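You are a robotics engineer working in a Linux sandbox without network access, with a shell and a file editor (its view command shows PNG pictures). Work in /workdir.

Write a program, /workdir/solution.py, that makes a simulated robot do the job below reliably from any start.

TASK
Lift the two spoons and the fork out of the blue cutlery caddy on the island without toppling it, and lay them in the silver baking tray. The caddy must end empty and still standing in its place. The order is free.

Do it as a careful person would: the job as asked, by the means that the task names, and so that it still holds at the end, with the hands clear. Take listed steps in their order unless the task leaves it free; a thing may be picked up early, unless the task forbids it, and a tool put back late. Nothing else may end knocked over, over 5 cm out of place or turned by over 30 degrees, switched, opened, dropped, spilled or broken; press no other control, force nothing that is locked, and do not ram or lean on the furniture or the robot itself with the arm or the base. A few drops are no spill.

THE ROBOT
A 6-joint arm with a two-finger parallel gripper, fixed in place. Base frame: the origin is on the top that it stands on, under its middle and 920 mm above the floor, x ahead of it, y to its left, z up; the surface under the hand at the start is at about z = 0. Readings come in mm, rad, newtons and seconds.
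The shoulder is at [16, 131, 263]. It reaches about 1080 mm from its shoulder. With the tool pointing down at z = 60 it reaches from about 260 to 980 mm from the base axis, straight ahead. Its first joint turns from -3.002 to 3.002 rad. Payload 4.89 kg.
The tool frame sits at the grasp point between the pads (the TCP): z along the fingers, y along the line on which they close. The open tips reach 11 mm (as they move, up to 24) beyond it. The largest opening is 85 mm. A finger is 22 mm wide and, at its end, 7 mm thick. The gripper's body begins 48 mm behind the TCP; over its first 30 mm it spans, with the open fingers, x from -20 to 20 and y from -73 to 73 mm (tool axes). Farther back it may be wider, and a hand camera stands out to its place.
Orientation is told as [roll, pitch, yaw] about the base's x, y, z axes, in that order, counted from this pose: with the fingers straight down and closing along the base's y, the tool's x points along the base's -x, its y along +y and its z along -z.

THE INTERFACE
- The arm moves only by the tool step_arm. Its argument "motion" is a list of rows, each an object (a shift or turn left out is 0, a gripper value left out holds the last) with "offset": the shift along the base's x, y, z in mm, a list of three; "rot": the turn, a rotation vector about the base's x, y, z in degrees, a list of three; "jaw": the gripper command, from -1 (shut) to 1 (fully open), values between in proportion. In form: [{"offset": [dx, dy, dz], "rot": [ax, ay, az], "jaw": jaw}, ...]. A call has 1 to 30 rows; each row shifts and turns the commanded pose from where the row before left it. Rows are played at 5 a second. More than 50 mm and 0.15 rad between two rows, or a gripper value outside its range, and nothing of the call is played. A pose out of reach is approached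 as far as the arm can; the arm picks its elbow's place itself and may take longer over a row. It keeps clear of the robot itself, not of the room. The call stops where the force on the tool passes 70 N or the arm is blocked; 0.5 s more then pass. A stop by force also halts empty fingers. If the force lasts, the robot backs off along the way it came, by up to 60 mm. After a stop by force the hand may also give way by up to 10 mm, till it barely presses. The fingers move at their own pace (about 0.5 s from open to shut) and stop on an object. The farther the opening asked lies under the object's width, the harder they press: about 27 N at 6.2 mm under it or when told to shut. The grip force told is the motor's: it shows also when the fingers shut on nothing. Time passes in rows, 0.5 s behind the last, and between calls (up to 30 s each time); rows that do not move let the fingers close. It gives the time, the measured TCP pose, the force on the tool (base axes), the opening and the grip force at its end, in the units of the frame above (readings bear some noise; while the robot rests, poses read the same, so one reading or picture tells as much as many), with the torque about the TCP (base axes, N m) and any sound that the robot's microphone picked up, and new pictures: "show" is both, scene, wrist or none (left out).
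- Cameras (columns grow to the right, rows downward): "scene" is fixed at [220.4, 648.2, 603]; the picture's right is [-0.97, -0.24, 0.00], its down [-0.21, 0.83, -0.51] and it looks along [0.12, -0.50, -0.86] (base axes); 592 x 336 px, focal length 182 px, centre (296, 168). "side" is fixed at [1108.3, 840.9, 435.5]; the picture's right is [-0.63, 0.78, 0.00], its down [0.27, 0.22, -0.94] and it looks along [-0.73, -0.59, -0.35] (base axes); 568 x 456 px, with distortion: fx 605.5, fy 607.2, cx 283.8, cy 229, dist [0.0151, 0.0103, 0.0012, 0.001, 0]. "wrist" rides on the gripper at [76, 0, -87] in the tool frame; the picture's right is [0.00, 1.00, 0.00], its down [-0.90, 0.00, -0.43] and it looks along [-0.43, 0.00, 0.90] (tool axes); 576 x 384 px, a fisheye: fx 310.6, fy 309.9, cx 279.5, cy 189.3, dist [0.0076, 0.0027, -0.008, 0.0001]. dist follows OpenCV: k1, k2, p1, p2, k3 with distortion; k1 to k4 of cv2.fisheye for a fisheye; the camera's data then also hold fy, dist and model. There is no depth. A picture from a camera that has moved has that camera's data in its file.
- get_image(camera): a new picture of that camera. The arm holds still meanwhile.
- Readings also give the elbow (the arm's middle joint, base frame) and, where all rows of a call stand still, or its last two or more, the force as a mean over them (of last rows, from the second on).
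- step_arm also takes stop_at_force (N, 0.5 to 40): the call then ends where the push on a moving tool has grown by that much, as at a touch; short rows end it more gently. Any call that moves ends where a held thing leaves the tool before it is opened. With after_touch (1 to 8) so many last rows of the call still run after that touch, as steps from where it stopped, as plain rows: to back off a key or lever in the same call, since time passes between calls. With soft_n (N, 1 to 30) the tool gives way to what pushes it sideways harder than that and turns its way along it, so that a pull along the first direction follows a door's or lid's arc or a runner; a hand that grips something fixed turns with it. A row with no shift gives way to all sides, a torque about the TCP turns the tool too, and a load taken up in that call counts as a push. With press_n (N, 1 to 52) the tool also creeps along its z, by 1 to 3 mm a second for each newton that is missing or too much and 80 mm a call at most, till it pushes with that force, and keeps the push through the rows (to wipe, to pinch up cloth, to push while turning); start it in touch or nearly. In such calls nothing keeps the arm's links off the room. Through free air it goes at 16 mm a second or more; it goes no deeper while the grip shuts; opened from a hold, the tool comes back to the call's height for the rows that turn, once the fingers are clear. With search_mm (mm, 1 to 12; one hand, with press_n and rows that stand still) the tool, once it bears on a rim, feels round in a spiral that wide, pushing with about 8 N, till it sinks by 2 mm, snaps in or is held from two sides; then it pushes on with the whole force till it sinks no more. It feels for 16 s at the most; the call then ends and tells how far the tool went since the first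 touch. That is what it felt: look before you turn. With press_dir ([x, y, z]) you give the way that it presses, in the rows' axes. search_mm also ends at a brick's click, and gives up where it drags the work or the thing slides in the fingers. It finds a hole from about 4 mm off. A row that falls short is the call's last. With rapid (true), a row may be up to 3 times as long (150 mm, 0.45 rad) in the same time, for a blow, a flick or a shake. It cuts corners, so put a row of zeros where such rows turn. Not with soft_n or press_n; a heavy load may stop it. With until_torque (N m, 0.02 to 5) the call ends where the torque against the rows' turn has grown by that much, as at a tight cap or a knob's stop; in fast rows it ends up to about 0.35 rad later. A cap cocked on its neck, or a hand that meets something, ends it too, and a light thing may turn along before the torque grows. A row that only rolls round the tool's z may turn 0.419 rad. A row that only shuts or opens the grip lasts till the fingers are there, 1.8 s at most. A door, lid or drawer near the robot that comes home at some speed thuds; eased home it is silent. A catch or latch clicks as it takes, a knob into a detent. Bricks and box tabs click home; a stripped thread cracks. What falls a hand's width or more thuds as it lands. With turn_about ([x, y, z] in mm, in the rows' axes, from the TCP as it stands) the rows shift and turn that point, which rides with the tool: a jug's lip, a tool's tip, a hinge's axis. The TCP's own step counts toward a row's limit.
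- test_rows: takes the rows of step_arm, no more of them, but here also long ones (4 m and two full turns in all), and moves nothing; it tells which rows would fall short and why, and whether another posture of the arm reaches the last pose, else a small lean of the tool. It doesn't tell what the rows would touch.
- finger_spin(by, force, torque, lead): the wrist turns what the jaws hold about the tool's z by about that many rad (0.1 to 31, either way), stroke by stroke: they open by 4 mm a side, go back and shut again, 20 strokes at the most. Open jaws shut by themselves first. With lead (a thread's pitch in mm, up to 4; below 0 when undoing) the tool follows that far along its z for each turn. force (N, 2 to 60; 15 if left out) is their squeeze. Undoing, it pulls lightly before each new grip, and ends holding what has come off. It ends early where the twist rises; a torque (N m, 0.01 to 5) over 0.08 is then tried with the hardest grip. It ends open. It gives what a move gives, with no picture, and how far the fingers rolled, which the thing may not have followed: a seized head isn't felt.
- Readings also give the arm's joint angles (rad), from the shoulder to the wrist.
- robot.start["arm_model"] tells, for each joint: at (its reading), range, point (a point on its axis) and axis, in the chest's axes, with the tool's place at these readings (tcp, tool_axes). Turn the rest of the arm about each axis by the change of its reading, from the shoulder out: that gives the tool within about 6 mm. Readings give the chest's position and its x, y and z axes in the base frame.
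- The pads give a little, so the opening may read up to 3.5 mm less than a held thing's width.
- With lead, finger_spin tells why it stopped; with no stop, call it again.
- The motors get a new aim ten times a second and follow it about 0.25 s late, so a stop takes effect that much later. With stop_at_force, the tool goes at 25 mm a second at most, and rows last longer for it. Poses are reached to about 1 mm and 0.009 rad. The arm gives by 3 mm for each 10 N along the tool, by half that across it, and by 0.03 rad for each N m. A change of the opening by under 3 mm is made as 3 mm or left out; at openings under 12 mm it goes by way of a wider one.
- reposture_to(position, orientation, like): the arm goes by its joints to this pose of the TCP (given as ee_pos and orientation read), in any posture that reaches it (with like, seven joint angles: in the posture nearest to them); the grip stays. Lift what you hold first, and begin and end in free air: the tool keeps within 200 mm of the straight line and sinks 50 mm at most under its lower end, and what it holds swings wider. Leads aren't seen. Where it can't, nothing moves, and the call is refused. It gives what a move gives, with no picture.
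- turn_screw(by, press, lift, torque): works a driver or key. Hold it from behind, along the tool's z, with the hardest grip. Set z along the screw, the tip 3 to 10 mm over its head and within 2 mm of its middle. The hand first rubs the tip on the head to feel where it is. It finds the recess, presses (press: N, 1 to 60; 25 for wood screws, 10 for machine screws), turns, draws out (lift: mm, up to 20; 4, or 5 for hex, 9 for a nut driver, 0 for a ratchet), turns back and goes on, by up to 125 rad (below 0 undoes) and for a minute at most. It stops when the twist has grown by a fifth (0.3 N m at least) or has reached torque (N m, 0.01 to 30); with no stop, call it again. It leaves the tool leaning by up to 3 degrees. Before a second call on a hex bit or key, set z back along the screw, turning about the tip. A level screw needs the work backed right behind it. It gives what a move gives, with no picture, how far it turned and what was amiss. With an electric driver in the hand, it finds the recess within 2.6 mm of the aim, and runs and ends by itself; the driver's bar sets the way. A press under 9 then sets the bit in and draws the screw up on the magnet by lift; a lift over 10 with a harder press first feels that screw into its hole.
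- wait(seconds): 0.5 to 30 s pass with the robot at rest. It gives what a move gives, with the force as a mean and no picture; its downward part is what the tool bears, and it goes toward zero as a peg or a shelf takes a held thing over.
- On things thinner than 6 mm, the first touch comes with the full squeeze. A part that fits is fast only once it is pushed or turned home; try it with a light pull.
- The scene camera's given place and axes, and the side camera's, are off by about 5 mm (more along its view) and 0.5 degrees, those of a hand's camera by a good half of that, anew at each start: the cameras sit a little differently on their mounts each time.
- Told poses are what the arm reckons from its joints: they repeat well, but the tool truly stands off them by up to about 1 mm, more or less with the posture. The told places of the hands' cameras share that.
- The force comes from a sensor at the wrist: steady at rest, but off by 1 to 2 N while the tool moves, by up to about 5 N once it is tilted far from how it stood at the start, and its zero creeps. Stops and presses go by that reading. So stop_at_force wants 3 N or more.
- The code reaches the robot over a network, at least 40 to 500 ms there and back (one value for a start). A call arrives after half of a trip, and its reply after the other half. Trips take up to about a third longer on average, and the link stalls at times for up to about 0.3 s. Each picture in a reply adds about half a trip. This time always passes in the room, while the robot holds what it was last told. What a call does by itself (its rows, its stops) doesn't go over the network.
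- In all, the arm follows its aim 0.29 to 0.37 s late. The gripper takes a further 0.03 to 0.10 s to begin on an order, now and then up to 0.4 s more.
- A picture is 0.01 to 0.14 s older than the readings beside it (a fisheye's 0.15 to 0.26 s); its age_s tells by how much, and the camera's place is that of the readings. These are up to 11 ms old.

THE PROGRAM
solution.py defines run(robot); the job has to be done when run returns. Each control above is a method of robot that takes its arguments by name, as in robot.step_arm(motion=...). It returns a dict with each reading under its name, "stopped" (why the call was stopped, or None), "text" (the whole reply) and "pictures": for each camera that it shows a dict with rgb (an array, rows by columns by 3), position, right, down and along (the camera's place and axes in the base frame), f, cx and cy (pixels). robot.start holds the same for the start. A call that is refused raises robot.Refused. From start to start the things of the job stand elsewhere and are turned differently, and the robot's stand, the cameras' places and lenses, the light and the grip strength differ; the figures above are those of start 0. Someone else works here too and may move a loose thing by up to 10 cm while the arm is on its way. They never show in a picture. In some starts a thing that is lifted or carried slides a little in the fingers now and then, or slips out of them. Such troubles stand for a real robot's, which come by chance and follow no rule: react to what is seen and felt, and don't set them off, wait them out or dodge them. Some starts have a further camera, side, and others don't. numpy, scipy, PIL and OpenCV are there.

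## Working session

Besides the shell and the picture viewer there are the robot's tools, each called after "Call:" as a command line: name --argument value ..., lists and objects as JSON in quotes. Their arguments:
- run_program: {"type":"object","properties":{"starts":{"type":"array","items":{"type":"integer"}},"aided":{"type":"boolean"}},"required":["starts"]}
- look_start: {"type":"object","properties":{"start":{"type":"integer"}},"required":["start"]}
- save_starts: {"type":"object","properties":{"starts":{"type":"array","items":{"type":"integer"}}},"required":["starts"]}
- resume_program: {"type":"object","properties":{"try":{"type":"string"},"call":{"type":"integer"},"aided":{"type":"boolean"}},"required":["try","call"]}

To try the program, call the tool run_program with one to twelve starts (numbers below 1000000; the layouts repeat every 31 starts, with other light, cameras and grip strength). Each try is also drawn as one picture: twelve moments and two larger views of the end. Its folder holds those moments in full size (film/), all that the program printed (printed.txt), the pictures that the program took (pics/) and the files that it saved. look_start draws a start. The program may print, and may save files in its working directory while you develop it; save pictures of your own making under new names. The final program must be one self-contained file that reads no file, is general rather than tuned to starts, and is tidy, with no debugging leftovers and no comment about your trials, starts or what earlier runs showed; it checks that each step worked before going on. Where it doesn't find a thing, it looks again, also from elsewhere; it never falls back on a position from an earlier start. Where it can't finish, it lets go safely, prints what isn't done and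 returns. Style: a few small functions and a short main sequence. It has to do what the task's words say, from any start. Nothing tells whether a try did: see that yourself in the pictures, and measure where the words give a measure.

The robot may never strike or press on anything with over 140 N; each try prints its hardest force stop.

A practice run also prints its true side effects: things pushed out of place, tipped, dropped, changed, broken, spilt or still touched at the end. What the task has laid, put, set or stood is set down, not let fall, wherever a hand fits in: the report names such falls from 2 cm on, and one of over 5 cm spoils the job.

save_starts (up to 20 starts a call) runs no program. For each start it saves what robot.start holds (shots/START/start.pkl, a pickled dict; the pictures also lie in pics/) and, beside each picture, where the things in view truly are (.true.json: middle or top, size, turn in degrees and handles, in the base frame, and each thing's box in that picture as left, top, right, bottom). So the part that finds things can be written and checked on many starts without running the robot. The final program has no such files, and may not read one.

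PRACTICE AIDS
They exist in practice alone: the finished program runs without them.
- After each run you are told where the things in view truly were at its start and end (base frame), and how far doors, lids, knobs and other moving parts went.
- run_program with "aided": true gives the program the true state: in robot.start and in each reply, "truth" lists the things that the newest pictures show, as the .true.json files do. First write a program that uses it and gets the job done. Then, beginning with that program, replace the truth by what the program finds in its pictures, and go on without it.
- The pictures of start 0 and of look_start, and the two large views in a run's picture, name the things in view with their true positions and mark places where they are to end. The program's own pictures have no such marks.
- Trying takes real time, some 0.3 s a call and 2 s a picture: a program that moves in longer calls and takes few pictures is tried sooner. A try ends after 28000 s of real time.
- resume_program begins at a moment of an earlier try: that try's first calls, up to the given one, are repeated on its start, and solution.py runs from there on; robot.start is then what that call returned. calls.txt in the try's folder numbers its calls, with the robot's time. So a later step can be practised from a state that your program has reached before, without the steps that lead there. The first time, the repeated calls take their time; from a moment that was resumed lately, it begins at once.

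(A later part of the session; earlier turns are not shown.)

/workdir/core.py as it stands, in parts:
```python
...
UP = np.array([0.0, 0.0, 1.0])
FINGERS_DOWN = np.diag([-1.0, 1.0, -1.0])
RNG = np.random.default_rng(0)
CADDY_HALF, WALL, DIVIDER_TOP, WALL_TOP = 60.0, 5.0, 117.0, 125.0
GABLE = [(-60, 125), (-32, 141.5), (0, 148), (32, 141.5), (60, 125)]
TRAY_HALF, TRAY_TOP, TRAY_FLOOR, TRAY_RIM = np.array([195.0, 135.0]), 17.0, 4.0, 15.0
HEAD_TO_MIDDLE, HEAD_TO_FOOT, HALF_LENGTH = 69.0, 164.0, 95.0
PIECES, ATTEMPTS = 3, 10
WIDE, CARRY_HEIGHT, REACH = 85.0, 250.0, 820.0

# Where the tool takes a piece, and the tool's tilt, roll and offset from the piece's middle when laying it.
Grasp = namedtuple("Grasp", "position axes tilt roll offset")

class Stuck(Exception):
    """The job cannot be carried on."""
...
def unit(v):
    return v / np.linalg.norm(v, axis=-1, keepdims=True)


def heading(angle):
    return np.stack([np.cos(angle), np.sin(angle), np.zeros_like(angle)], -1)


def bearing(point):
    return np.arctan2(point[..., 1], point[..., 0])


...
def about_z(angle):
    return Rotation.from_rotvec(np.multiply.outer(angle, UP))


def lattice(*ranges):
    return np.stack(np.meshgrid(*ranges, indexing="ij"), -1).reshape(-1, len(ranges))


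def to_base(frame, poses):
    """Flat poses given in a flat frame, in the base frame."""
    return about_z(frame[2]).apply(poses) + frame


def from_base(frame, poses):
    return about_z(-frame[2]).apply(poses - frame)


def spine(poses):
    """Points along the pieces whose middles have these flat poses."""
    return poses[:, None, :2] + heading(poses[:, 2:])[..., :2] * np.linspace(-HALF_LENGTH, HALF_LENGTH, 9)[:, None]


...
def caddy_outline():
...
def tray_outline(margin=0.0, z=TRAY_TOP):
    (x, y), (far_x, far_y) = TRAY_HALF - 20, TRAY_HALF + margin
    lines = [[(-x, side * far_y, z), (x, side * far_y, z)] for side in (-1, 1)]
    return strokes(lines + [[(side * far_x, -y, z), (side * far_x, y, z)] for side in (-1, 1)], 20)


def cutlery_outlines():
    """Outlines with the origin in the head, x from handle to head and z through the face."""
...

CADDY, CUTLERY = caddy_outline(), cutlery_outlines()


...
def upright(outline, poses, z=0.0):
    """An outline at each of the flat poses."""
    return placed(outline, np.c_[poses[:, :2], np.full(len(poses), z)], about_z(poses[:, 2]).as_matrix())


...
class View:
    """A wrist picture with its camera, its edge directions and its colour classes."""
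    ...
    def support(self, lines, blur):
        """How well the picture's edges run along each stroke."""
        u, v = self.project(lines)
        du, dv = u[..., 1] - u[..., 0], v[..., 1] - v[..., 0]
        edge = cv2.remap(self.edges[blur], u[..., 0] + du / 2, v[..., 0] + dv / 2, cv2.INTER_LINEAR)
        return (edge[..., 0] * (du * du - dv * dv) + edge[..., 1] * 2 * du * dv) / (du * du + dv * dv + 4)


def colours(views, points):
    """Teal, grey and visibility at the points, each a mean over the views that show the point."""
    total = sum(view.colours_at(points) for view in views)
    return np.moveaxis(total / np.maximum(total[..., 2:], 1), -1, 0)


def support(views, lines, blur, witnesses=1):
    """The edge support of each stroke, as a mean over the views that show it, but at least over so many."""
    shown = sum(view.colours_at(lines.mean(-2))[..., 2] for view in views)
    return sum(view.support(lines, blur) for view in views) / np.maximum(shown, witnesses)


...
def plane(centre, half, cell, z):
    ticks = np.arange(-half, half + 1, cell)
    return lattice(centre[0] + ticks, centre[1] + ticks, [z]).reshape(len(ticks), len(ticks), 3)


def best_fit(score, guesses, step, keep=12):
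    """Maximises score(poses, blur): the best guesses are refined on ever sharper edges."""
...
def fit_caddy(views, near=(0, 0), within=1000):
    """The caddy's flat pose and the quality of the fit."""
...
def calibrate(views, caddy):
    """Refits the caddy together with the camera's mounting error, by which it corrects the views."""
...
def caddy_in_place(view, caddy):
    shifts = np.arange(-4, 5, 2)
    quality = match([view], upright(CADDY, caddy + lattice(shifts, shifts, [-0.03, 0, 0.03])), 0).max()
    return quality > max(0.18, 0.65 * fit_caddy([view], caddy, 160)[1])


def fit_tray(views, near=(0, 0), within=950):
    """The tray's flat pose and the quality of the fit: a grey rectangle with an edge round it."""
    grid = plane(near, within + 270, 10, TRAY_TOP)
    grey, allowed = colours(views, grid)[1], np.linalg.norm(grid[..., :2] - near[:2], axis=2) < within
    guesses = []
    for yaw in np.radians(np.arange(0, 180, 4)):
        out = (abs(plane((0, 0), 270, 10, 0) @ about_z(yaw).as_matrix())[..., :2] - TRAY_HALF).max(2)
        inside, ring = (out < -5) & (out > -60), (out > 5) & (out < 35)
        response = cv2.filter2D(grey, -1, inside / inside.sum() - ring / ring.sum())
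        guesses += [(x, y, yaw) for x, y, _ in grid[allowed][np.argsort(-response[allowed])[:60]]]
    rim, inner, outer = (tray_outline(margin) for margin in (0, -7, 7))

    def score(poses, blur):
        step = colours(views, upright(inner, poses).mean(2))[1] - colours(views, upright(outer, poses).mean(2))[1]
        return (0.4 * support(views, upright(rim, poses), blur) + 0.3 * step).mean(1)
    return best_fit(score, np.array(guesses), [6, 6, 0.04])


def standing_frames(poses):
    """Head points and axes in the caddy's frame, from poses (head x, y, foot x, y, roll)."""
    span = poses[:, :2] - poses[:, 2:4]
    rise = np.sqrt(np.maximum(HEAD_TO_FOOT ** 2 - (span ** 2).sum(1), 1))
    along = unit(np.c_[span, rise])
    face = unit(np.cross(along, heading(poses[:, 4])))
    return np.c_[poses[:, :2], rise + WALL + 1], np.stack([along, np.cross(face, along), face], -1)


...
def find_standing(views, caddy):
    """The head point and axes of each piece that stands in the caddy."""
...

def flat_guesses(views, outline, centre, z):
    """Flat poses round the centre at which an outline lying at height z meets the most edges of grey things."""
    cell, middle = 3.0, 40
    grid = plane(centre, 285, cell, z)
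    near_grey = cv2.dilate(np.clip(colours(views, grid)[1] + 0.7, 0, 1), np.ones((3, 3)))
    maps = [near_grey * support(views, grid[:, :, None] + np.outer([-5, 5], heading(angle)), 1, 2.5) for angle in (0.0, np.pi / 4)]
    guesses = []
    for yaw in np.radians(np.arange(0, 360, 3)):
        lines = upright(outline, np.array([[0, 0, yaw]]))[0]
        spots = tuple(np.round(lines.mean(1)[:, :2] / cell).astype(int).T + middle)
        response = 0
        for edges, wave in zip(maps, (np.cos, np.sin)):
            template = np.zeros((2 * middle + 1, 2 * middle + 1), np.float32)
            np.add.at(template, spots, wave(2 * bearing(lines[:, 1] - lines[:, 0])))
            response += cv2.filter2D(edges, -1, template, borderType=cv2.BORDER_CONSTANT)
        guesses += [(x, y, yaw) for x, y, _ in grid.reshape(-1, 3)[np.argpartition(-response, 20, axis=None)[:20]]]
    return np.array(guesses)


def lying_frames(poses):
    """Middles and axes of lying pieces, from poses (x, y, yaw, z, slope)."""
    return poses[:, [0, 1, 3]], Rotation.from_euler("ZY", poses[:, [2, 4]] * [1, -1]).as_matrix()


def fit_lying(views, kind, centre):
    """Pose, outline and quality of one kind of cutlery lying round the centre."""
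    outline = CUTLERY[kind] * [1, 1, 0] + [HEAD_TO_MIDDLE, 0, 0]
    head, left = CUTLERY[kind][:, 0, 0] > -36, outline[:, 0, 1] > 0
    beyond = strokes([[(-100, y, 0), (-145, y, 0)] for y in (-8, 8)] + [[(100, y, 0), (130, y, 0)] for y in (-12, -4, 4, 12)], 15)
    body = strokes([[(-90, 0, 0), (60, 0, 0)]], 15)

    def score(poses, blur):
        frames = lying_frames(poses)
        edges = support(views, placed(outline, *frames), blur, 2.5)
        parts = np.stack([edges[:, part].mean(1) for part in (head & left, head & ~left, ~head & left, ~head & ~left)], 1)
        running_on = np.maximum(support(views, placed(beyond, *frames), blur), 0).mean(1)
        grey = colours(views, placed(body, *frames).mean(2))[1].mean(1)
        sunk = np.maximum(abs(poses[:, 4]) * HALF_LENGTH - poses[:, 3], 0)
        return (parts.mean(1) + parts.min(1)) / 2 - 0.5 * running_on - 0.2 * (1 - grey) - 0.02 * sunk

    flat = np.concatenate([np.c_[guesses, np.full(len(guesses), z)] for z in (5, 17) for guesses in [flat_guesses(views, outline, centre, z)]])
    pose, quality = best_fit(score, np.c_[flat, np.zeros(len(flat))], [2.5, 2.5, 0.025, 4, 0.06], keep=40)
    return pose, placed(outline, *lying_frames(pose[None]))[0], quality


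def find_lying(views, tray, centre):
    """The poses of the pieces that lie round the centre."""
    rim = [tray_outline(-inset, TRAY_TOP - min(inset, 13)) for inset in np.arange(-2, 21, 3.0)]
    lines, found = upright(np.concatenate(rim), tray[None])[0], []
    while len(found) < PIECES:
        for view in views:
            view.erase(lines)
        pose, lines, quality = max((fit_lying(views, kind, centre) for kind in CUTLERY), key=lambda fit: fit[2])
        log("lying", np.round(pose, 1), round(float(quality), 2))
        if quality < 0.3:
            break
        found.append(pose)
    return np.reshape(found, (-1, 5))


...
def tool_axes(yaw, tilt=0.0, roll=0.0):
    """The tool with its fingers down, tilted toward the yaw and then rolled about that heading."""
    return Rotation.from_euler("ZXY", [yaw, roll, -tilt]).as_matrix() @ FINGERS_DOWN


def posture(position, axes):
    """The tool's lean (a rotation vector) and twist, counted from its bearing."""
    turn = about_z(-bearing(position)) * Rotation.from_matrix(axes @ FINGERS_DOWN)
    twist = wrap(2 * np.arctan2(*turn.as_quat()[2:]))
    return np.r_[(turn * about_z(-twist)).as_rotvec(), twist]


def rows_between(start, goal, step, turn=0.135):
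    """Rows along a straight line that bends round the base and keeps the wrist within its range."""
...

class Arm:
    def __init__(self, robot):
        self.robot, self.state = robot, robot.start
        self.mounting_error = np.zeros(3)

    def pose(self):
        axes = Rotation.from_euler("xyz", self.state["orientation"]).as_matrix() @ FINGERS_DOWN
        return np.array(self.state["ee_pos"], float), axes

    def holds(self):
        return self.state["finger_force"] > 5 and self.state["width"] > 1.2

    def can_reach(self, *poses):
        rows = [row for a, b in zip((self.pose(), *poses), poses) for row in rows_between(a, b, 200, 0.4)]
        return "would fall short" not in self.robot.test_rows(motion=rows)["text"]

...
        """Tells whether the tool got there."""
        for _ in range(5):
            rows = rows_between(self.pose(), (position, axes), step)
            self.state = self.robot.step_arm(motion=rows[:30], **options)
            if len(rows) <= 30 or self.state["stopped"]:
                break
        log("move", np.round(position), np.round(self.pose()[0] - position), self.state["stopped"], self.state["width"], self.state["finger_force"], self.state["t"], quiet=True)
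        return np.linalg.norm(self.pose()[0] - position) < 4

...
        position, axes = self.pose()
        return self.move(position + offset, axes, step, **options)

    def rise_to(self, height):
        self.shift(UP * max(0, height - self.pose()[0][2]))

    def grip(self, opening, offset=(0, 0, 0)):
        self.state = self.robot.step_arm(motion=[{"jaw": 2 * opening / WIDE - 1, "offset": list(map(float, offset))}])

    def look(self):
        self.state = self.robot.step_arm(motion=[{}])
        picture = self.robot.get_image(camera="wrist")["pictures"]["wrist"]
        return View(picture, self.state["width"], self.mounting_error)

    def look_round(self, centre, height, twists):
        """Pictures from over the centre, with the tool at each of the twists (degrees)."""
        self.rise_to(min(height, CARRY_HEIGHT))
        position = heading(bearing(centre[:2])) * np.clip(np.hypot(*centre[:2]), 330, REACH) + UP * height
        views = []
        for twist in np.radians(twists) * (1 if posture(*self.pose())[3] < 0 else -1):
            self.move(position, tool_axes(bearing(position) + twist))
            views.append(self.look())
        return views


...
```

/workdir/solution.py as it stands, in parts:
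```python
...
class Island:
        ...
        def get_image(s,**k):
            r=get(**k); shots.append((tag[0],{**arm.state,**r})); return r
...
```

```bash
cd /workdir; python3 - <<'E'
s=open('core.py').read()

# --- tray score exposed, in-place check
a=s.index('def fit_tray'); b=s.index('def standing_frames')
s=s[:a]+'''def tray_match(views, poses, blur):
    """How well the views show an edge round the tray, with grey inside it and none outside."""
    rim, inner, outer = (upright(outline, poses) for outline in TRAY)
    step = colours(views, inner.mean(2))[1] - colours(views, outer.mean(2))[1]
    return (0.4 * support(views, rim, blur) + 0.3 * step).mean(1)


def fit_tray(views, near=(0, 0), within=950):
    """The tray's flat pose and the quality of the fit."""
    grid = plane(near, within + 270, 10, TRAY_TOP)
    grey, allowed = colours(views, grid)[1], np.linalg.norm(grid[..., :2] - near[:2], axis=2) < within
    guesses = []
    for yaw in np.radians(np.arange(0, 180, 4)):
        out = (abs(plane((0, 0), 270, 10, 0) @ about_z(yaw).as_matrix())[..., :2] - TRAY_HALF).max(2)
        inside, ring = (out < -5) & (out > -60), (out > 5) & (out < 35)
        response = cv2.filter2D(grey, -1, inside / inside.sum() - ring / ring.sum())
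        guesses += [(x, y, yaw) for x, y, _ in grid[allowed][np.argsort(-response[allowed])[:60]]]
    return best_fit(lambda poses, blur: tray_match(views, poses, blur), np.array(guesses), [6, 6, 0.04])


def tray_in_place(view, tray):
    shifts = np.arange(-8, 9, 2)
    quality = tray_match([view], tray + lattice(shifts, shifts, np.linspace(-0.02, 0.02, 5)), 0).max()
    best = fit_tray([view], tray, 160)[1]
    log("over", round(float(quality), 2), round(float(best), 2))
    return quality > max(0.25, 0.82 * best)


'''+s[b:]
s=s.replace('''CADDY, CUTLERY = caddy_outline(), cutlery_outlines()
''','''def hand_points():
    """Points that fill the fingers, the knuckles, the body and the camera, in the tool's frame."""
    boxes = ((-11, 11, 28, -20, 22), (-20, 20, 73, -78, -20), (-45, 45, 50, -170, -78), (45, 105, 30, -115, -60))
    return np.concatenate([lattice(np.linspace(x0, x1, 5), np.linspace(-y, y, 7), np.linspace(z0, z1, 4))
                           for x0, x1, y, z0, z1 in boxes])


CADDY, CUTLERY, HAND = caddy_outline(), cutlery_outlines(), hand_points()
TRAY = [tray_outline(margin) for margin in (0, -7, 7)]
''')
s=s.replace('''    return poses[:, None, :2] + heading(poses[:, 2:])[..., :2]''','''    return poses[:, None, :2] + heading(poses[:, 2:3])[..., :2]''')
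s=s.replace('''    guesses = []
    for yaw in np.radians(np.arange(0, 360, 3)):
        lines = upright(outline, np.array([[0, 0, yaw]]))[0]''','''    allowed, guesses = np.linalg.norm(grid[..., :2] - centre[:2], axis=2) < 240, []
    for yaw in np.radians(np.arange(0, 360, 3)):
        lines = upright(outline, np.array([[0, 0, yaw]]))[0]''')
s=s.replace('''        guesses += [(x, y, yaw) for x, y, _ in grid.reshape(-1, 3)[np.argpartition(-response, 20, axis=None)[:20]]]
''','''        guesses += [(x, y, yaw, z, 0) for x, y, _ in grid[allowed][np.argpartition(-response[allowed], 20)[:20]]]
''').replace('''    """Flat poses round the centre at which an outline lying''','''    """Poses round the centre at which an outline lying level''').replace("def flat_guesses","def level_guesses").replace("grid = plane(centre, 285, cell, z)","grid = plane(centre, 300, cell, z)")
s=s.replace('''    flat = np.concatenate([np.c_[guesses, np.full(len(guesses), z)] for z in (5, 17) for guesses in [flat_guesses(views, outline, centre, z)]])
    pose, quality = best_fit(score, np.c_[flat, np.zeros(len(flat))], [2.5, 2.5, 0.025, 4, 0.06], keep=40)
''','''    guesses = np.concatenate([level_guesses(views, outline, centre, z) for z in (5, 17)])
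    pose, quality = best_fit(score, guesses, [2.5, 2.5, 0.025, 4, 0.06], keep=40)
''').replace("if quality < 0.3:\n            break","if quality < 0.36:\n            break").replace("blur, 2.5)","blur, 3)").replace("1, 2.5) for","1, 3) for")

a=s.index('class Arm:')
s=s[:a]+'''class Arm:
    def __init__(self, robot):
        self.robot, self.state = robot, robot.start
        self.mounting_error = np.zeros(3)
        self.grasp, self.slips = None, []

    def pose(self):
        axes = Rotation.from_euler("xyz", self.state["orientation"]).as_matrix() @ FINGERS_DOWN
        return np.array(self.state["ee_pos"], float), axes

    def holds(self):
        return self.state["finger_force"] > 5 and self.state["width"] > 1.2

    def can_reach(self, axes, *positions):
        poses = [self.pose()] + [(position, axes) for position in positions]
        rows = [row for start, goal in zip(poses, poses[1:]) for row in rows_between(start, goal, 200, 0.4)]
        return "would fall short" not in self.robot.test_rows(motion=rows)["text"]

    def play(self, rows, **options):
        """Plays rows, and notes where a held piece is lost."""
        held = self.holds()
        self.state = self.robot.step_arm(motion=rows, **options)
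        if held and not self.holds():
            self.slips.append(self.pose()[0])
            log("SLIP", np.round(self.pose()[0]), self.state["t"])

    def move(self, position, axes, step=44, **options):
        """Tells whether the tool got there."""
        for _ in range(5):
            rows = rows_between(self.pose(), (position, axes), step)
            self.play(rows[:30], **options)
            if len(rows) <= 30 or self.state["stopped"]:
                break
        log("move", np.round(position), np.round(self.pose()[0] - position), str(self.state["stopped"])[:50], self.state["width"], self.state["finger_force"], self.state["t"], quiet=True)
        return np.linalg.norm(self.pose()[0] - position) < 4

    def shift(self, offset, step=44, **options):
        position, axes = self.pose()
        return self.move(position + offset, axes, step, **options)

    def rise_to(self, height):
        if self.pose()[0][2] < height - 5:
            self.shift(UP * (height - self.pose()[0][2]))

    def grip(self, opening, rise=0.0):
        self.state = self.robot.step_arm(motion=[{"jaw": 2 * opening / WIDE - 1, "offset": [0.0, 0.0, rise]}])

    def look(self):
        self.play([{}])
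        picture = self.robot.get_image(camera="wrist")["pictures"]["wrist"]
        return View(picture, self.state["width"], self.mounting_error)

    def look_round(self, centre, count):
        """So many pictures from over the centre, with the tool turned to another side for each."""
        self.rise_to(CARRY_HEIGHT)
        if not self.holds():
            self.grip(WIDE)
        position = heading(bearing(centre[:2])) * np.clip(np.hypot(*centre[:2]), 330, REACH) + UP * LOOK_HEIGHT
        twists = ((np.arange(count) + 0.5) / count - 0.5) * 2 * np.pi
        views = []
        for twist in twists * (1 if posture(*self.pose())[3] < 0 else -1):
            self.move(position, tool_axes(bearing(position) + twist))
            views.append(self.look())
        return views


# ---------------------------------------------------------------- finding the things

class Island:
    """What is known of the things: the caddy's and the tray's poses, and the laid pieces in the tray's frame."""

    def __init__(self):
        self.caddy = self.tray = None
        self.laid = np.empty((0, 3))

    def in_tray(self, pieces):
        return (abs(spine(from_base(self.tray, pieces[:, :3]))) < TRAY_HALF - 8).all((1, 2))


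def survey(arm, island):
    """Finds the caddy and the tray in a fan of pictures from high up."""
    arm.rise_to(380)
    for radius, height, bearings in ((500, 480, (-55, 0, 55)), (600, 400, (-70, -25, 25, 70))):
        views = []
        for angle in np.radians(bearings) * (1 if arm.pose()[0][1] < 0 else -1):
            for tilt in (-0.3, 0.25):
                arm.move(radius * heading(angle) + UP * height, tool_axes(angle, tilt))
                views.append(arm.look())
        (caddy, caddy_quality), (tray, tray_quality) = fit_caddy(views), fit_tray(views)
        log("survey", np.round(caddy, 1), round(float(caddy_quality), 2), np.round(tray, 1), round(float(tray_quality), 2))
        if caddy_quality > 0.25 and tray_quality > 0.35:
            island.caddy, island.tray = caddy, tray
            return
    raise Stuck("the caddy and the tray were not both found")


def inspect_caddy(arm, island):
    """Looks into the caddy from all round; gives the pieces that stand in it."""
    for _ in range(3):
        views = arm.look_round(island.caddy, 6)
        caddy, correction, quality = calibrate(views, fit_caddy(views, island.caddy, 200)[0])
        log("caddy", np.round(caddy, 1), np.round(correction, 1), round(float(quality), 2))
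        centred = np.linalg.norm((caddy - island.caddy)[:2]) < 25
        island.caddy = caddy
        if centred and quality > 0.45:
            arm.mounting_error += correction
            return find_standing(views, caddy)
        if centred:
            survey(arm, island)
    raise Stuck("the caddy could not be made out from near by")


def inspect_tray(arm, island):
    """Looks at the tray from all round and notes the pieces that lie within its rim."""
    for _ in range(3):
        views = arm.look_round(island.tray, 4)
        tray, quality = fit_tray(views, island.tray, 200)
        log("tray", np.round(tray, 1), round(float(quality), 2))
        centred = np.linalg.norm((tray - island.tray)[:2]) < 40
        island.tray = tray
        if centred and quality > 0.4:
            pieces = find_lying(views, tray, tray)
            island.laid = from_base(tray, pieces[island.in_tray(pieces), :3])
            return
        if quality <= 0.4:
            survey(arm, island)
    raise Stuck("the tray could not be made out from near by")


def find_stray(arm, island):
    """Searches for a piece outside the tray, first where one was lost; gives it and the pieces near it."""
    ends = np.array([island.caddy, island.tray])
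    ring = [end + 250 * heading(angle) for end in ends for angle in np.radians([45, 135, 225, 315])]
    places = arm.slips[::-1] + list(np.linspace(*ends, 3)) + [place for place in ring if abs(bearing(place)) < 1.6]
    for place in places:
        pieces = find_lying(arm.look_round(place, 4), island.tray, place)
        for guess in pieces[~island.in_tray(pieces)]:
            near = find_lying(arm.look_round(guess, 4), island.tray, guess)
            same = (np.linalg.norm(near[:, :2] - guess[:2], axis=1) < 40) & ~island.in_tray(near)
            if same.any():
                return near[same][0], near[~same]
    return None


# ---------------------------------------------------------------- picking and laying

def head_grasp(head, frame, side):
    """A grasp on the faces of a standing piece's head, the fingers slanting down and outward (side 1) or inward."""
    along, across = frame[:, 0], side * frame[:, 1] * np.sign(frame[:2, 1] @ head[:2])
    x, z = unit(-along - across), unit(across - along)
    offset = (HEAD_TO_MIDDLE + 6, 10, 0)
    return Grasp(head - 10 * z, np.c_[x, np.cross(z, x), z], along, np.radians(-38), np.radians(20), offset)


def pick_standing(arm, island, pieces, misses):
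    """Lifts the highest piece out of the caddy; after a miss, another piece or side is tried."""
    pieces = sorted(pieces, key=lambda piece: -piece[0][2])
    grasps = [head_grasp(*piece, side) for side in (1, -1) for piece in pieces]
    grasps = [grasps[(misses + i) % len(grasps)] for i in range(len(grasps))]
    grasp = next((g for g in grasps if arm.can_reach(g.axes, g.position + 70 * g.way_out, g.position)), None)
    if grasp is None:
        raise Stuck("the pieces in the caddy are out of reach")
    arm.grasp = grasp
    arm.grip(19)
    if not arm.move(grasp.position + 70 * grasp.way_out, grasp.axes) or not caddy_in_place(arm.look(), island.caddy):
        log("NOT THERE")
        return False
    if arm.move(grasp.position, grasp.axes, 20, stop_at_force=4):
        arm.grip(0)
    if not arm.holds():
        log("MISS")
        arm.grip(19)
        arm.shift(70 * grasp.way_out, 20)
        return False
    arm.shift(190 * unit(grasp.way_out + UP), 25)
    return True


def handle_grasps(piece):
    """Grasps from above on the edges of a lying piece's handle."""
    (middle,), (frame,) = lying_frames(piece[None])
    for way, spot, tilt in lattice([1, -1], np.arange(-80, 21, 10), np.radians([0, -20, -35])):
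        axes, turned = tool_axes(0, tilt), frame * [way, way, 1]
        offset = [way * spot, 0, 0] - 22 * axes[:, 2]
        yield Grasp(middle + turned @ offset, turned @ axes, UP, tilt, 0.0, offset * [1, 0, 0])


def room_for(grasp, island, others):
    """How far the hand stays from the caddy, and its tips from the tray's rim and from other pieces."""
    hand = HAND @ grasp.axes.T + grasp.position
    tips = hand[HAND[:, 2] == HAND[:, 2].max()]
    caddy = np.maximum(abs(from_base(island.caddy, hand)[:, :2]).max(1) - CADDY_HALF, hand[:, 2] - GABLE[2][1])
    rim = abs((abs(from_base(island.tray, tips)[:, :2]) - TRAY_HALF).max(1) + TRAY_RIM / 2) - TRAY_RIM / 2
    pieces = np.linalg.norm(spine(others).reshape(-1, 1, 2) - tips[:, :2], axis=2) - 12
    return min(caddy.min(), rim.min(), max(pieces.min(initial=np.inf), 0))


def pick_lying(arm, island, piece, others):
    """Lifts a lying piece by its handle, as near to its middle as there is room."""
    rooms = [(room_for(grasp, island, others), grasp) for grasp in handle_grasps(piece)]
    ranked = sorted((option for option in rooms if option[0] > -3), key=lambda option: (
        0.05 * abs(option[1].offset[0]) - 10 * option[1].tilt - min(option[0], 12) + RNG.normal()))
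    grasp = next((g for _, g in ranked if arm.can_reach(g.axes, g.position + UP * 230, g.position)), None)
    if grasp is None:
        raise Stuck("a piece lies where the hand cannot get at it")
    log("lying grasp", np.round(grasp.position), round(grasp.tilt, 2), np.round(grasp.offset), round(room_for(grasp, island, others)))
    arm.grasp = grasp
    arm.grip(28)
    if arm.move(grasp.position + UP * 230, grasp.axes) and arm.move(grasp.position + UP * 130, grasp.axes):
        arm.move(grasp.position - UP * 6, grasp.axes, 8, stop_at_force=4)
        if arm.pose()[0][2] < grasp.position[2] + 10:
            arm.grip(0, rise=0.5)
        log("lying grip", np.round(arm.pose()[0] - grasp.position, 1), arm.state["width"])
    if not (arm.holds() and 4 < arm.state["width"] < 17):
        arm.grip(28)
    arm.shift(UP * 100, 20)
    return arm.holds()


def choose_spot(arm, island):
    """The tool's place and axes for a free spot in the tray, lengthwise if the arm can lay the piece so."""
    spots = lattice(np.arange(-140, 141, 10.0), np.arange(-90, 91, 5.0), np.radians(np.arange(0, 360, 15)))
    points = spine(spots)
    room = np.minimum((TRAY_HALF - TRAY_RIM - 20 - abs(points)).min((1, 2)), 28)
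    for point in spine(island.laid).reshape(-1, 2):
        room = np.minimum(room, np.linalg.norm(points - point, axis=2).min(1) - 40)
    merit = room - 0.03 * np.linalg.norm(spots[:, :2], axis=1) - 20 * abs(np.sin(spots[:, 2]))
    options = []
    for yaw in np.unique(spots[:, 2]):
        best = np.where(spots[:, 2] == yaw, merit, -np.inf).argmax()
        spot = to_base(island.tray, spots[best])
        position = to_base(spot, arm.grasp.offset) * [1, 1, 0]
        axes = tool_axes(spot[2], arm.grasp.tilt, arm.grasp.roll)
        options.append((merit[best] - abs(posture(position, axes)[3]), position, axes))
    for _, position, axes in sorted(options, key=lambda option: -option[0]):
        if arm.can_reach(axes, position + UP * CARRY_HEIGHT, position + UP * 15):
            return position, axes
    raise Stuck("no place in the tray is within reach")


def set_down(arm, position, axes, highest):
    """Lowers the held piece till it touches, and lets it go if the tool is then under the height highest."""
    if arm.move(position + UP * 70, axes) and arm.holds():
        arm.move(position + UP * 15, axes, 5, stop_at_force=4)
    log("down", np.round(arm.pose()[0], 1), arm.state["width"])
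    if arm.pose()[0][2] < highest:
        arm.grip(26, rise=3.0)
    # A piece let go on its edge leans on the lower finger: leaving to that side lets it settle flat.
    arm.shift(60 * unit(UP - 1.3 * axes[2, 1] * axes[:, 1]), 15)


def lay(arm, island):
    """Carries the held piece to the tray and lays it there, unless it is lost on the way."""
    for attempt in range(4):
        arm.rise_to(CARRY_HEIGHT)
        position, axes = choose_spot(arm, island)
        if arm.holds() and arm.move(position + UP * CARRY_HEIGHT, axes):
            if attempt > 1 or tray_in_place(arm.look(), island.tray):
                set_down(arm, position, axes, 50)
        if not arm.holds():
            return
        inspect_tray(arm, island)
    raise Stuck("a piece could not be set down in the tray")


def let_go(arm, island):
    """Sets a piece that is still held down where the tray was last seen, and lifts the hand clear."""
    arm.rise_to(CARRY_HEIGHT)
    if arm.holds():
        position = island.tray * [1, 1, 0]
        axes = tool_axes(bearing(position) - np.pi / 2, arm.grasp.tilt, arm.grasp.roll)
        arm.move(position + UP * CARRY_HEIGHT, axes)
        set_down(arm, position, axes, np.inf)
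        arm.rise_to(CARRY_HEIGHT)


# ---------------------------------------------------------------- the job

def move_cutlery(arm, island):
    survey(arm, island)
    misses = 0
    for _ in range(ATTEMPTS):
        if standing := inspect_caddy(arm, island):
            picked = pick_standing(arm, island, standing, misses // 2)
        elif len(island.laid) == PIECES:
            return
        elif stray := find_stray(arm, island):
            picked = pick_lying(arm, island, *stray)
        else:
            inspect_tray(arm, island)
            if len(island.laid) == PIECES:
                return
            raise Stuck("the caddy is empty, but a piece was not found")
        misses = 0 if picked else misses + 1
        if arm.holds():
            lay(arm, island)
            inspect_tray(arm, island)
    raise Stuck("too many attempts failed")


def run(robot):
    arm, island = Arm(robot), Island()
    try:
        move_cutlery(arm, island)
        print("Done: the caddy stands empty and the three pieces lie in the tray.")
    except (Stuck, robot.Refused) as trouble:
        let_go(arm, island)
        print(f"Not done: {trouble}; {len(island.laid)} of {PIECES} pieces were seen in the tray.")
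'''
s=s.replace('''WIDE, CARRY_HEIGHT, REACH = 85.0, 250.0, 820.0''','''WIDE, CARRY_HEIGHT, LOOK_HEIGHT, REACH = 85.0, 250.0, 270.0, 820.0''').replace("PIECES, ATTEMPTS = 3, 10","PIECES, ATTEMPTS = 3, 14")
s=s.replace('''# Where the tool takes a piece, and the tool's tilt, roll and offset from the piece's middle when laying it.
Grasp = namedtuple("Grasp", "position axes tilt roll offset")''','''# The tool's pose on a piece and its way out; then its tilt, roll and offset from the piece's middle when laying it.
Grasp = namedtuple("Grasp", "position axes way_out tilt roll offset")''')
open('core.py','w').write(s)
E
cat > devtail.py <<'E'


def log(*a, quiet=False):
    np.set_printoptions(suppress=True)
    text = " ".join(map(str, a))
    open("log.txt", "a").write(text + "\n")
    if not quiet and (text[0].isupper() or a[0].startswith("lying g")):
        print(text)
E
cat core.py devtail.py > solution.py; python3 - <<'E'
import solution as s, numpy as np, time
s.log=lambda *a,**k:None
isl=s.Island(); isl.caddy=np.array([605,-290,2.4]); isl.tray=np.array([294,150,1.4])
piece=np.array([554,-194,np.radians(19),2,0.]); t=time.time()
R=[(s.room_for(g,isl,np.empty((0,5))),g) for g in s.handle_grasps(piece)]
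for r,g in sorted(R,key=lambda x:-x[0])[:5]: print(round(r),np.round(g.position),round(g.tilt,2),g.offset, np.linalg.det(g.axes))
print(time.time()-t, isl.in_tray(np.empty((0,5))), isl.in_tray(piece[None]))
class A:
    grasp=s.head_grasp(np.array([600,0,170.]),np.array([[0,1,0],[0,0,1],[1,0,0.]]),1)
    def can_reach(*a): return True
for k in range(4):
    p,ax=s.choose_spot(A(),isl); yaw=s.bearing(-ax[:,0]); m=s.from_base(isl.tray,np.r_[p[:2],0])
    u=np.cross(ax[:,1],s.UP); yaw=s.bearing(u); mid=s.to_base(np.r_[p[:2],yaw],-np.array(A.grasp.offset)); l=s.from_base(isl.tray,mid); print(np.round(l,2)); isl.laid=np.r_[isl.laid,l[None]]
E
```

```text
20 [ 466. -224.   20.] -0.61 [92.6186816  0.         0.       ] 1.0
15 [ 476. -221.   20.] -0.61 [82.6186816  0.         0.       ] 1.0
14 [ 471. -222.   23.] -0.35 [87.52444315  0.          0.        ] 0.9999999999999998
11 [ 485. -218.   20.] -0.61 [72.6186816  0.         0.       ] 1.0
10 [ 481. -219.   23.] -0.35 [77.52444315  0.          0.        ] 0.9999999999999998
0.009124040603637695 [] [False]
[0. 0. 0.]
[ -0. -70.   0.]
[-0. 70.  0.]
[-10. -35.   0.]
```

Call:
run_program --starts '[31,32,33,34,36,37,38,39,40,41,42,43]'

```text
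start 31: the program ran to its end; ended at 328 s after 185 calls; force stops 0; side effects: none; picture: runs/009_start31/film.png
truly, at the start (base frame, mm): spoon middle [646.0, 352.0, 101.0], turned 93.0 degrees; baking tray middle [360.0, 466.0, 9.0], turned -6.0 degrees; spoon middle [650.0, 291.0, 93.0], turned 93.0 degrees; fork middle [708.0, 260.0, 100.0], turned -88.0 degrees; cutlery caddy middle [677.0, 305.0, 74.0], turned -177.0 degrees; mug middle [357.0, 68.0, 49.0], turned 135.0 degrees
truly, at the end (base frame, mm): spoon middle [359.0, 487.0, 8.0], turned -1.0 degrees; baking tray middle [360.0, 466.0, 9.0], turned -6.0 degrees; spoon middle [325.0, 570.0, 8.0], turned -3.0 degrees; fork middle [356.0, 424.0, 6.0], turned -3.0 degrees; cutlery caddy middle [677.0, 307.0, 74.0], turned -177.0 degrees
truly, parts that move: island top near drawer slides from 0 (shut) to 390 (open) mm: 0 at the start, 0 to 0 on the way, 0 at the end; island middle near drawer slides from 0 (shut) to 390 (open) mm: 0 at the start, 0 to 0 on the way, 0 at the end
Done: the caddy stands empty and the three pieces lie in the tray.

start 32: the program ran to its end; ended at 339 s after 185 calls; force stops 0; side effects: none; picture: runs/009_start32/film.png
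truly, at the start (base frame, mm): spoon middle [600.0, 399.0, 101.0], turned 93.0 degrees; baking tray middle [235.0, 392.0, 9.0], turned -139.0 degrees; spoon middle [603.0, 337.0, 93.0], turned 93.0 degrees; fork middle [662.0, 306.0, 100.0], turned -88.0 degrees; cutlery caddy middle [631.0, 352.0, 74.0], turned -177.0 degrees; mug middle [310.0, 114.0, 49.0], turned 135.0 degrees
truly, at the end (base frame, mm): spoon middle [230.0, 406.0, 8.0], turned 46.0 degrees; baking tray middle [236.0, 392.0, 9.0], turned -139.0 degrees; spoon middle [151.0, 448.0, 8.0], turned 45.0 degrees; fork middle [282.0, 372.0, 6.0], turned 42.0 degrees; cutlery caddy middle [630.0, 353.0, 74.0], turned -177.0 degrees
truly, parts that move: island top far drawer slides from 0 (shut) to 390 (open) mm: 0 at the start, 0 to 0 on the way, 0 at the end
Done: the caddy stands empty and the three pieces lie in the tray.

start 33: the program ran to its end; ended at 722 s after 381 calls; force stops 0; side effects: none; picture: runs/009_start33/film.png
truly, at the start (base frame, mm): spoon middle [567.0, 235.0, 101.0], turned 93.0 degrees; baking tray middle [231.0, 471.0, 9.0], turned -66.0 degrees; spoon middle [570.0, 173.0, 93.0], turned 93.0 degrees; fork middle [629.0, 142.0, 100.0], turned -88.0 degrees; cutlery caddy middle [598.0, 188.0, 74.0], turned -177.0 degrees
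truly, at the end (base frame, mm): spoon middle [211.0, 462.0, 8.0], turned 119.0 degrees; baking tray middle [231.0, 471.0, 9.0], turned -66.0 degrees; spoon middle [267.0, 480.0, 8.0], turned 119.0 degrees; fork middle [518.0, 360.0, 11.0], turned 56.0 degrees; cutlery caddy middle [598.0, 189.0, 74.0], turned -177.0 degrees
truly, parts that move: island top far drawer slides from 0 (shut) to 390 (open) mm: 0 at the start, 0 to 0 on the way, 0 at the end
SLIP [414. 358. 302.] 182.0
Not done: the caddy is empty, but a piece was not found; 2 of 3 pieces were seen in the tray.

start 34: the program ran to its end; ended at 408 s after 185 calls; force stops 0; side effects: none; picture: runs/009_start34/film.png
truly, at the start (base frame, mm): spoon middle [591.0, 259.0, 101.0], turned 93.0 degrees; baking tray middle [357.0, 494.0, 9.0], turned 32.0 degrees; spoon middle [595.0, 197.0, 93.0], turned 93.0 degrees; fork middle [653.0, 166.0, 100.0], turned -88.0 degrees; cutlery caddy middle [622.0, 212.0, 74.0], turned -177.0 degrees; island top near drawer middle [235.0, 511.0, -130.0], slid to 0.0 (shut 0.0, open 390.0)
truly, at the end (base frame, mm): spoon middle [343.0, 508.0, 8.0], turned 37.0 degrees; baking tray middle [357.0, 494.0, 9.0], turned 32.0 degrees; spoon middle [307.0, 580.0, 8.0], turned 34.0 degrees; fork middle [381.0, 459.0, 6.0], turned 34.0 degrees; cutlery caddy middle [622.0, 213.0, 74.0], turned -177.0 degrees
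truly, parts that move: island top near drawer slides from 0 (shut) to 390 (open) mm: 0 at the start, 0 to 0 on the way, 0 at the end
Done: the caddy stands empty and the three pieces lie in the tray.

start 36: the program ran to its end; ended at 355 s after 185 calls; force stops 0; side effects: none; picture: runs/009_start36/film.png
truly, at the start (base frame, mm): spoon middle [619.0, 216.0, 101.0], turned 93.0 degrees; baking tray middle [132.0, 385.0, 9.0], turned -103.0 degrees; spoon middle [622.0, 154.0, 93.0], turned 93.0 degrees; fork middle [681.0, 123.0, 100.0], turned -88.0 degrees; cutlery caddy middle [650.0, 169.0, 74.0], turned -177.0 degrees
truly, at the end (base frame, mm): spoon middle [113.0, 391.0, 8.0], turned 82.0 degrees; baking tray middle [132.0, 385.0, 9.0], turned -103.0 degrees; spoon middle [36.0, 410.0, 8.0], turned 79.0 degrees; fork middle [170.0, 381.0, 6.0], turned 80.0 degrees; cutlery caddy middle [650.0, 170.0, 74.0], turned -177.0 degrees
Done: the caddy stands empty and the three pieces lie in the tray.

start 37: the program ran to its end; ended at 335 s after 186 calls; force stops 0; side effects: none; picture: runs/009_start37/film.png
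truly, at the start (base frame, mm): spoon middle [583.0, 416.0, 101.0], turned 93.0 degrees; baking tray middle [269.0, 534.0, 9.0], turned -16.0 degrees; spoon middle [586.0, 354.0, 93.0], turned 93.0 degrees; fork middle [645.0, 323.0, 100.0], turned -88.0 degrees; cutlery caddy middle [614.0, 369.0, 74.0], turned -177.0 degrees; mug middle [292.0, 132.0, 49.0], turned 135.0 degrees
truly, at the end (base frame, mm): spoon middle [275.0, 553.0, 8.0], turned -11.0 degrees; baking tray middle [269.0, 534.0, 9.0], turned -16.0 degrees; spoon middle [257.0, 639.0, 8.0], turned -11.0 degrees; fork middle [260.0, 492.0, 6.0], turned -13.0 degrees; cutlery caddy middle [614.0, 369.0, 74.0], turned -177.0 degrees
truly, parts that move: island top near drawer slides from 0 (shut) to 390 (open) mm: 0 at the start, 0 to 0 on the way, 0 at the end; island middle near drawer slides from 0 (shut) to 390 (open) mm: 0 at the start, 0 to 0 on the way, 0 at the end
Done: the caddy stands empty and the three pieces lie in the tray.

start 38: the program ran to its end; ended at 363 s after 189 calls; force stops 0; side effects: none; picture: runs/009_start38/film.png
truly, at the start (base frame, mm): spoon middle [285.0, 723.0, 101.0], turned 138.0 degrees; baking tray middle [51.0, 693.0, 9.0], turned 91.0 degrees; spoon middle [331.0, 682.0, 93.0], turned 138.0 degrees; fork middle [394.0, 701.0, 100.0], turned -43.0 degrees; cutlery caddy middle [340.0, 712.0, 74.0], turned -132.0 degrees; mug middle [281.0, 317.0, 49.0], turned -180.0 degrees
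truly, at the end (base frame, mm): spoon middle [67.0, 692.0, 8.0], turned -84.0 degrees; baking tray middle [51.0, 693.0, 9.0], turned 91.0 degrees; spoon middle [148.0, 734.0, 8.0], turned -85.0 degrees; fork middle [7.0, 691.0, 6.0], turned -86.0 degrees; cutlery caddy middle [339.0, 712.0, 74.0], turned -132.0 degrees
Done: the caddy stands empty and the three pieces lie in the tray.

start 39: the program ran to its end; ended at 327 s after 189 calls; force stops 0; side effects: none; picture: runs/009_start39/film.png
truly, at the start (base frame, mm): spoon middle [649.0, 316.0, 101.0], turned 93.0 degrees; baking tray middle [110.0, 380.0, 9.0], turned -23.0 degrees; spoon middle [652.0, 254.0, 93.0], turned 93.0 degrees; fork middle [710.0, 223.0, 100.0], turned -88.0 degrees; cutlery caddy middle [680.0, 269.0, 74.0], turned -177.0 degrees; mug middle [359.0, 32.0, 49.0], turned 135.0 degrees
truly, at the end (base frame, mm): spoon middle [120.0, 398.0, 8.0], turned -17.0 degrees; baking tray middle [110.0, 380.0, 9.0], turned -23.0 degrees; spoon middle [96.0, 453.0, 8.0], turned 161.0 degrees; fork middle [80.0, 313.0, 6.0], turned 159.0 degrees; cutlery caddy middle [679.0, 270.0, 74.0], turned -177.0 degrees
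Done: the caddy stands empty and the three pieces lie in the tray.

start 40: the program ran to its end; ended at 343 s after 186 calls; force stops 0; side effects: none; picture: runs/009_start40/film.png
truly, at the start (base frame, mm): spoon middle [610.0, 459.0, 101.0], turned 93.0 degrees; baking tray middle [226.0, 514.0, 9.0], turned 24.0 degrees; spoon middle [614.0, 397.0, 93.0], turned 93.0 degrees; fork middle [672.0, 366.0, 100.0], turned -88.0 degrees; cutlery caddy middle [641.0, 412.0, 74.0], turned -177.0 degrees; mug middle [321.0, 174.0, 49.0], turned 135.0 degrees
truly, at the end (base frame, mm): spoon middle [220.0, 530.0, 8.0], turned 29.0 degrees; baking tray middle [226.0, 514.0, 9.0], turned 24.0 degrees; spoon middle [150.0, 587.0, 8.0], turned 29.0 degrees; fork middle [245.0, 477.0, 6.0], turned 28.0 degrees; cutlery caddy middle [641.0, 413.0, 74.0], turned -177.0 degrees
Done: the caddy stands empty and the three pieces lie in the tray.

start 41: the program ran to its end; ended at 334 s after 185 calls; force stops 0; side effects: none; picture: runs/009_start41/film.png
truly, at the start (base frame, mm): spoon middle [697.0, 364.0, 101.0], turned 93.0 degrees; baking tray middle [232.0, 324.0, 9.0], turned -163.0 degrees; spoon middle [700.0, 303.0, 93.0], turned 93.0 degrees; fork middle [758.0, 272.0, 100.0], turned -88.0 degrees; cutlery caddy middle [728.0, 318.0, 74.0], turned -177.0 degrees; mug middle [407.0, 80.0, 49.0], turned 135.0 degrees
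truly, at the end (base frame, mm): spoon middle [225.0, 339.0, 8.0], turned 22.0 degrees; baking tray middle [232.0, 324.0, 9.0], turned -163.0 degrees; spoon middle [165.0, 406.0, 8.0], turned 21.0 degrees; fork middle [245.0, 283.0, 6.0], turned 21.0 degrees; cutlery caddy middle [727.0, 318.0, 74.0], turned -177.0 degrees
Done: the caddy stands empty and the three pieces lie in the tray.

start 42: the program ran to its end; ended at 389 s after 212 calls; force stops 0; side effects: none; picture: runs/009_start42/film.png
truly, at the start (base frame, mm): spoon middle [627.0, -285.0, 101.0], turned 48.0 degrees; baking tray middle [379.0, 78.0, 9.0], turned -23.0 degrees; spoon middle [586.0, -331.0, 93.0], turned 48.0 degrees; fork middle [605.0, -394.0, 100.0], turned -133.0 degrees; cutlery caddy middle [616.0, -340.0, 74.0], turned 138.0 degrees; mug middle [221.0, -281.0, 49.0], turned 90.0 degrees
truly, at the end (base frame, mm): spoon middle [384.0, 91.0, 8.0], turned -19.0 degrees; baking tray middle [379.0, 78.0, 9.0], turned -23.0 degrees; spoon middle [424.0, 165.0, 8.0], turned -19.0 degrees; fork middle [378.0, 23.0, 6.0], turned -23.0 degrees; cutlery caddy middle [616.0, -340.0, 74.0], turned 138.0 degrees
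SLIP [ 588. -403.  293.] 168.2
Done: the caddy stands empty and the three pieces lie in the tray.

start 43: the program ran to its end; ended at 347 s after 185 calls; force stops 0; side effects: none; picture: runs/009_start43/film.png
truly, at the start (base frame, mm): spoon middle [610.0, 349.0, 101.0], turned 93.0 degrees; baking tray middle [272.0, 566.0, 9.0], turned -109.0 degrees; spoon middle [614.0, 287.0, 93.0], turned 93.0 degrees; fork middle [672.0, 256.0, 100.0], turned -88.0 degrees; cutlery caddy middle [641.0, 302.0, 74.0], turned -177.0 degrees
truly, at the end (base frame, mm): spoon middle [254.0, 569.0, 8.0], turned 76.0 degrees; baking tray middle [272.0, 566.0, 9.0], turned -109.0 degrees; spoon middle [167.0, 561.0, 8.0], turned 76.0 degrees; fork middle [313.0, 566.0, 6.0], turned 75.0 degrees; cutlery caddy middle [641.0, 303.0, 74.0], turned -177.0 degrees
Done: the caddy stands empty and the three pieces lie in the tray.
```

```bash
cd /workdir; grep -v ^move runs/009_start33/log.txt | sed -n 1,60p; ls runs/009_start33/pics | head -4;  ls runs/009_start33/pics | wc -l; cat runs/009_start33/pics/$(ls runs/009_start33/pics | grep json | sed -n 8p)
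```

```text
survey [596.5 182.9   0. ] 0.52 [227.7 466.7   2. ] 0.94
caddy [598.2 188.4   0.1] [1.  3.3 2.5] 0.79
standing [0.71, 0.51, 0.71, 0.23]
over 0.51 0.52
down [188.9 531.8  31.2] 8.0
tray [229.9 471.7   2. ] 0.96
lying [210.1 462.8   2.1  11.5  -0. ] 0.77
lying [157.8 613.7   0.4   4.1   0. ] 0.23
caddy [598.2 188.3   0.1] [ 0.1 -0.  -0.5] 0.82
standing [0.71, 0.25, 0.67, 0.25]
SLIP [414. 358. 302.] 182.0
tray [229.6 471.7   2. ] 0.98
lying [209.9 462.5   2.1  10.7  -0. ] 0.72
lying [160.8 613.8   0.4   7.6   0. ] 0.21
caddy [598.2 188.4   0.1] [-0.   0.  -0.2] 0.88
standing [0.72, 0.25, 0.27, 0.25]
over 0.49 0.5
down [244.4 549.8  31.1] 8.0
tray [229.6 471.7   2. ] 0.97
lying [267.3 480.1   2.1   7.6  -0. ] 0.73
lying [210.  462.9   2.1  10.1  -0. ] 0.71
lying [ 37.5 401.7   3.9  18.8  -0.2] 0.21
caddy [598.1 188.7   0.1] [ 0.1  0.1 -0.3] 0.93
standing [0.21, 0.24, 0.27, 0.24]
lying [220.4 467.7   5.3  15.3   0.1] 0.37
lying [515.5 358.7   1.   13.9  -0.1] 0.38
lying [296.5 422.5   2.1   4.2  -0. ] 0.35
lying [516.  357.    1.   19.   -0.1] 0.32
lying [781.6  56.8   3.7  10.   -0. ] 0.23
lying [511.6 347.1   1.    5.3   0.1] 0.34
lying [266.7 481.7   2.1   4.1   0. ] 0.76
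lying [210.1 462.4   2.1   7.6   0. ] 0.74
lying [ 25.6 403.9   4.    0.4  -0. ] 0.22
lying [654.4 157.1   1.5  21.1  -0.1] 0.3
lying [205.4 466.9   2.1   5.6  -0. ] 0.42
lying [514.5 356.8   1.   12.8  -0.1] 0.39
lying [263.1 477.9   5.3   7.3  -0. ] 0.31
lying [305.9 433.4   2.2  10.7  -0.1] 0.31
lying [615.8 -97.8   4.1  11.5  -0.1] 0.26
lying [ 935.4 -170.5    2.5   19.6   -0.1] 0.27
lying [277.8 488.6   2.3  21.2  -0.2] 0.31
lying [210.4 462.7   2.1   7.7   0.1] 0.81
lying [250.4 491.    5.3  29.2  -0.1] 0.35
lying [-138.6  270.4    0.9   16.4   -0. ] 0.28
lying [184.3 327.5   5.1  30.4  -0.1] 0.14
tray [229.5 471.6   2. ] 0.98
lying [266.3 481.4   2.1   5.8   0. ] 0.74
lying [209.9 463.    2.1   9.6  -0. ] 0.73
lying [ 25.4 403.1   4.    1.2  -0. ] 0.23
000_scene.json
000_scene.png
000_side.json
000_side.png
220
{"position": [259.8, -371.9, 584.8], "right": [0.8188, 0.5741, 0.0027], "down": [0.5679, -0.8105, 0.1433], "along": [0.0845, -0.1159, -0.9897], "f": 310.6, "cx": 279.5, "cy": 189.3, "fy": 309.9, "dist": [0.0076, 0.0027, -0.008, 0.0001], "model": "fisheye", "age_s": 0.211}
```

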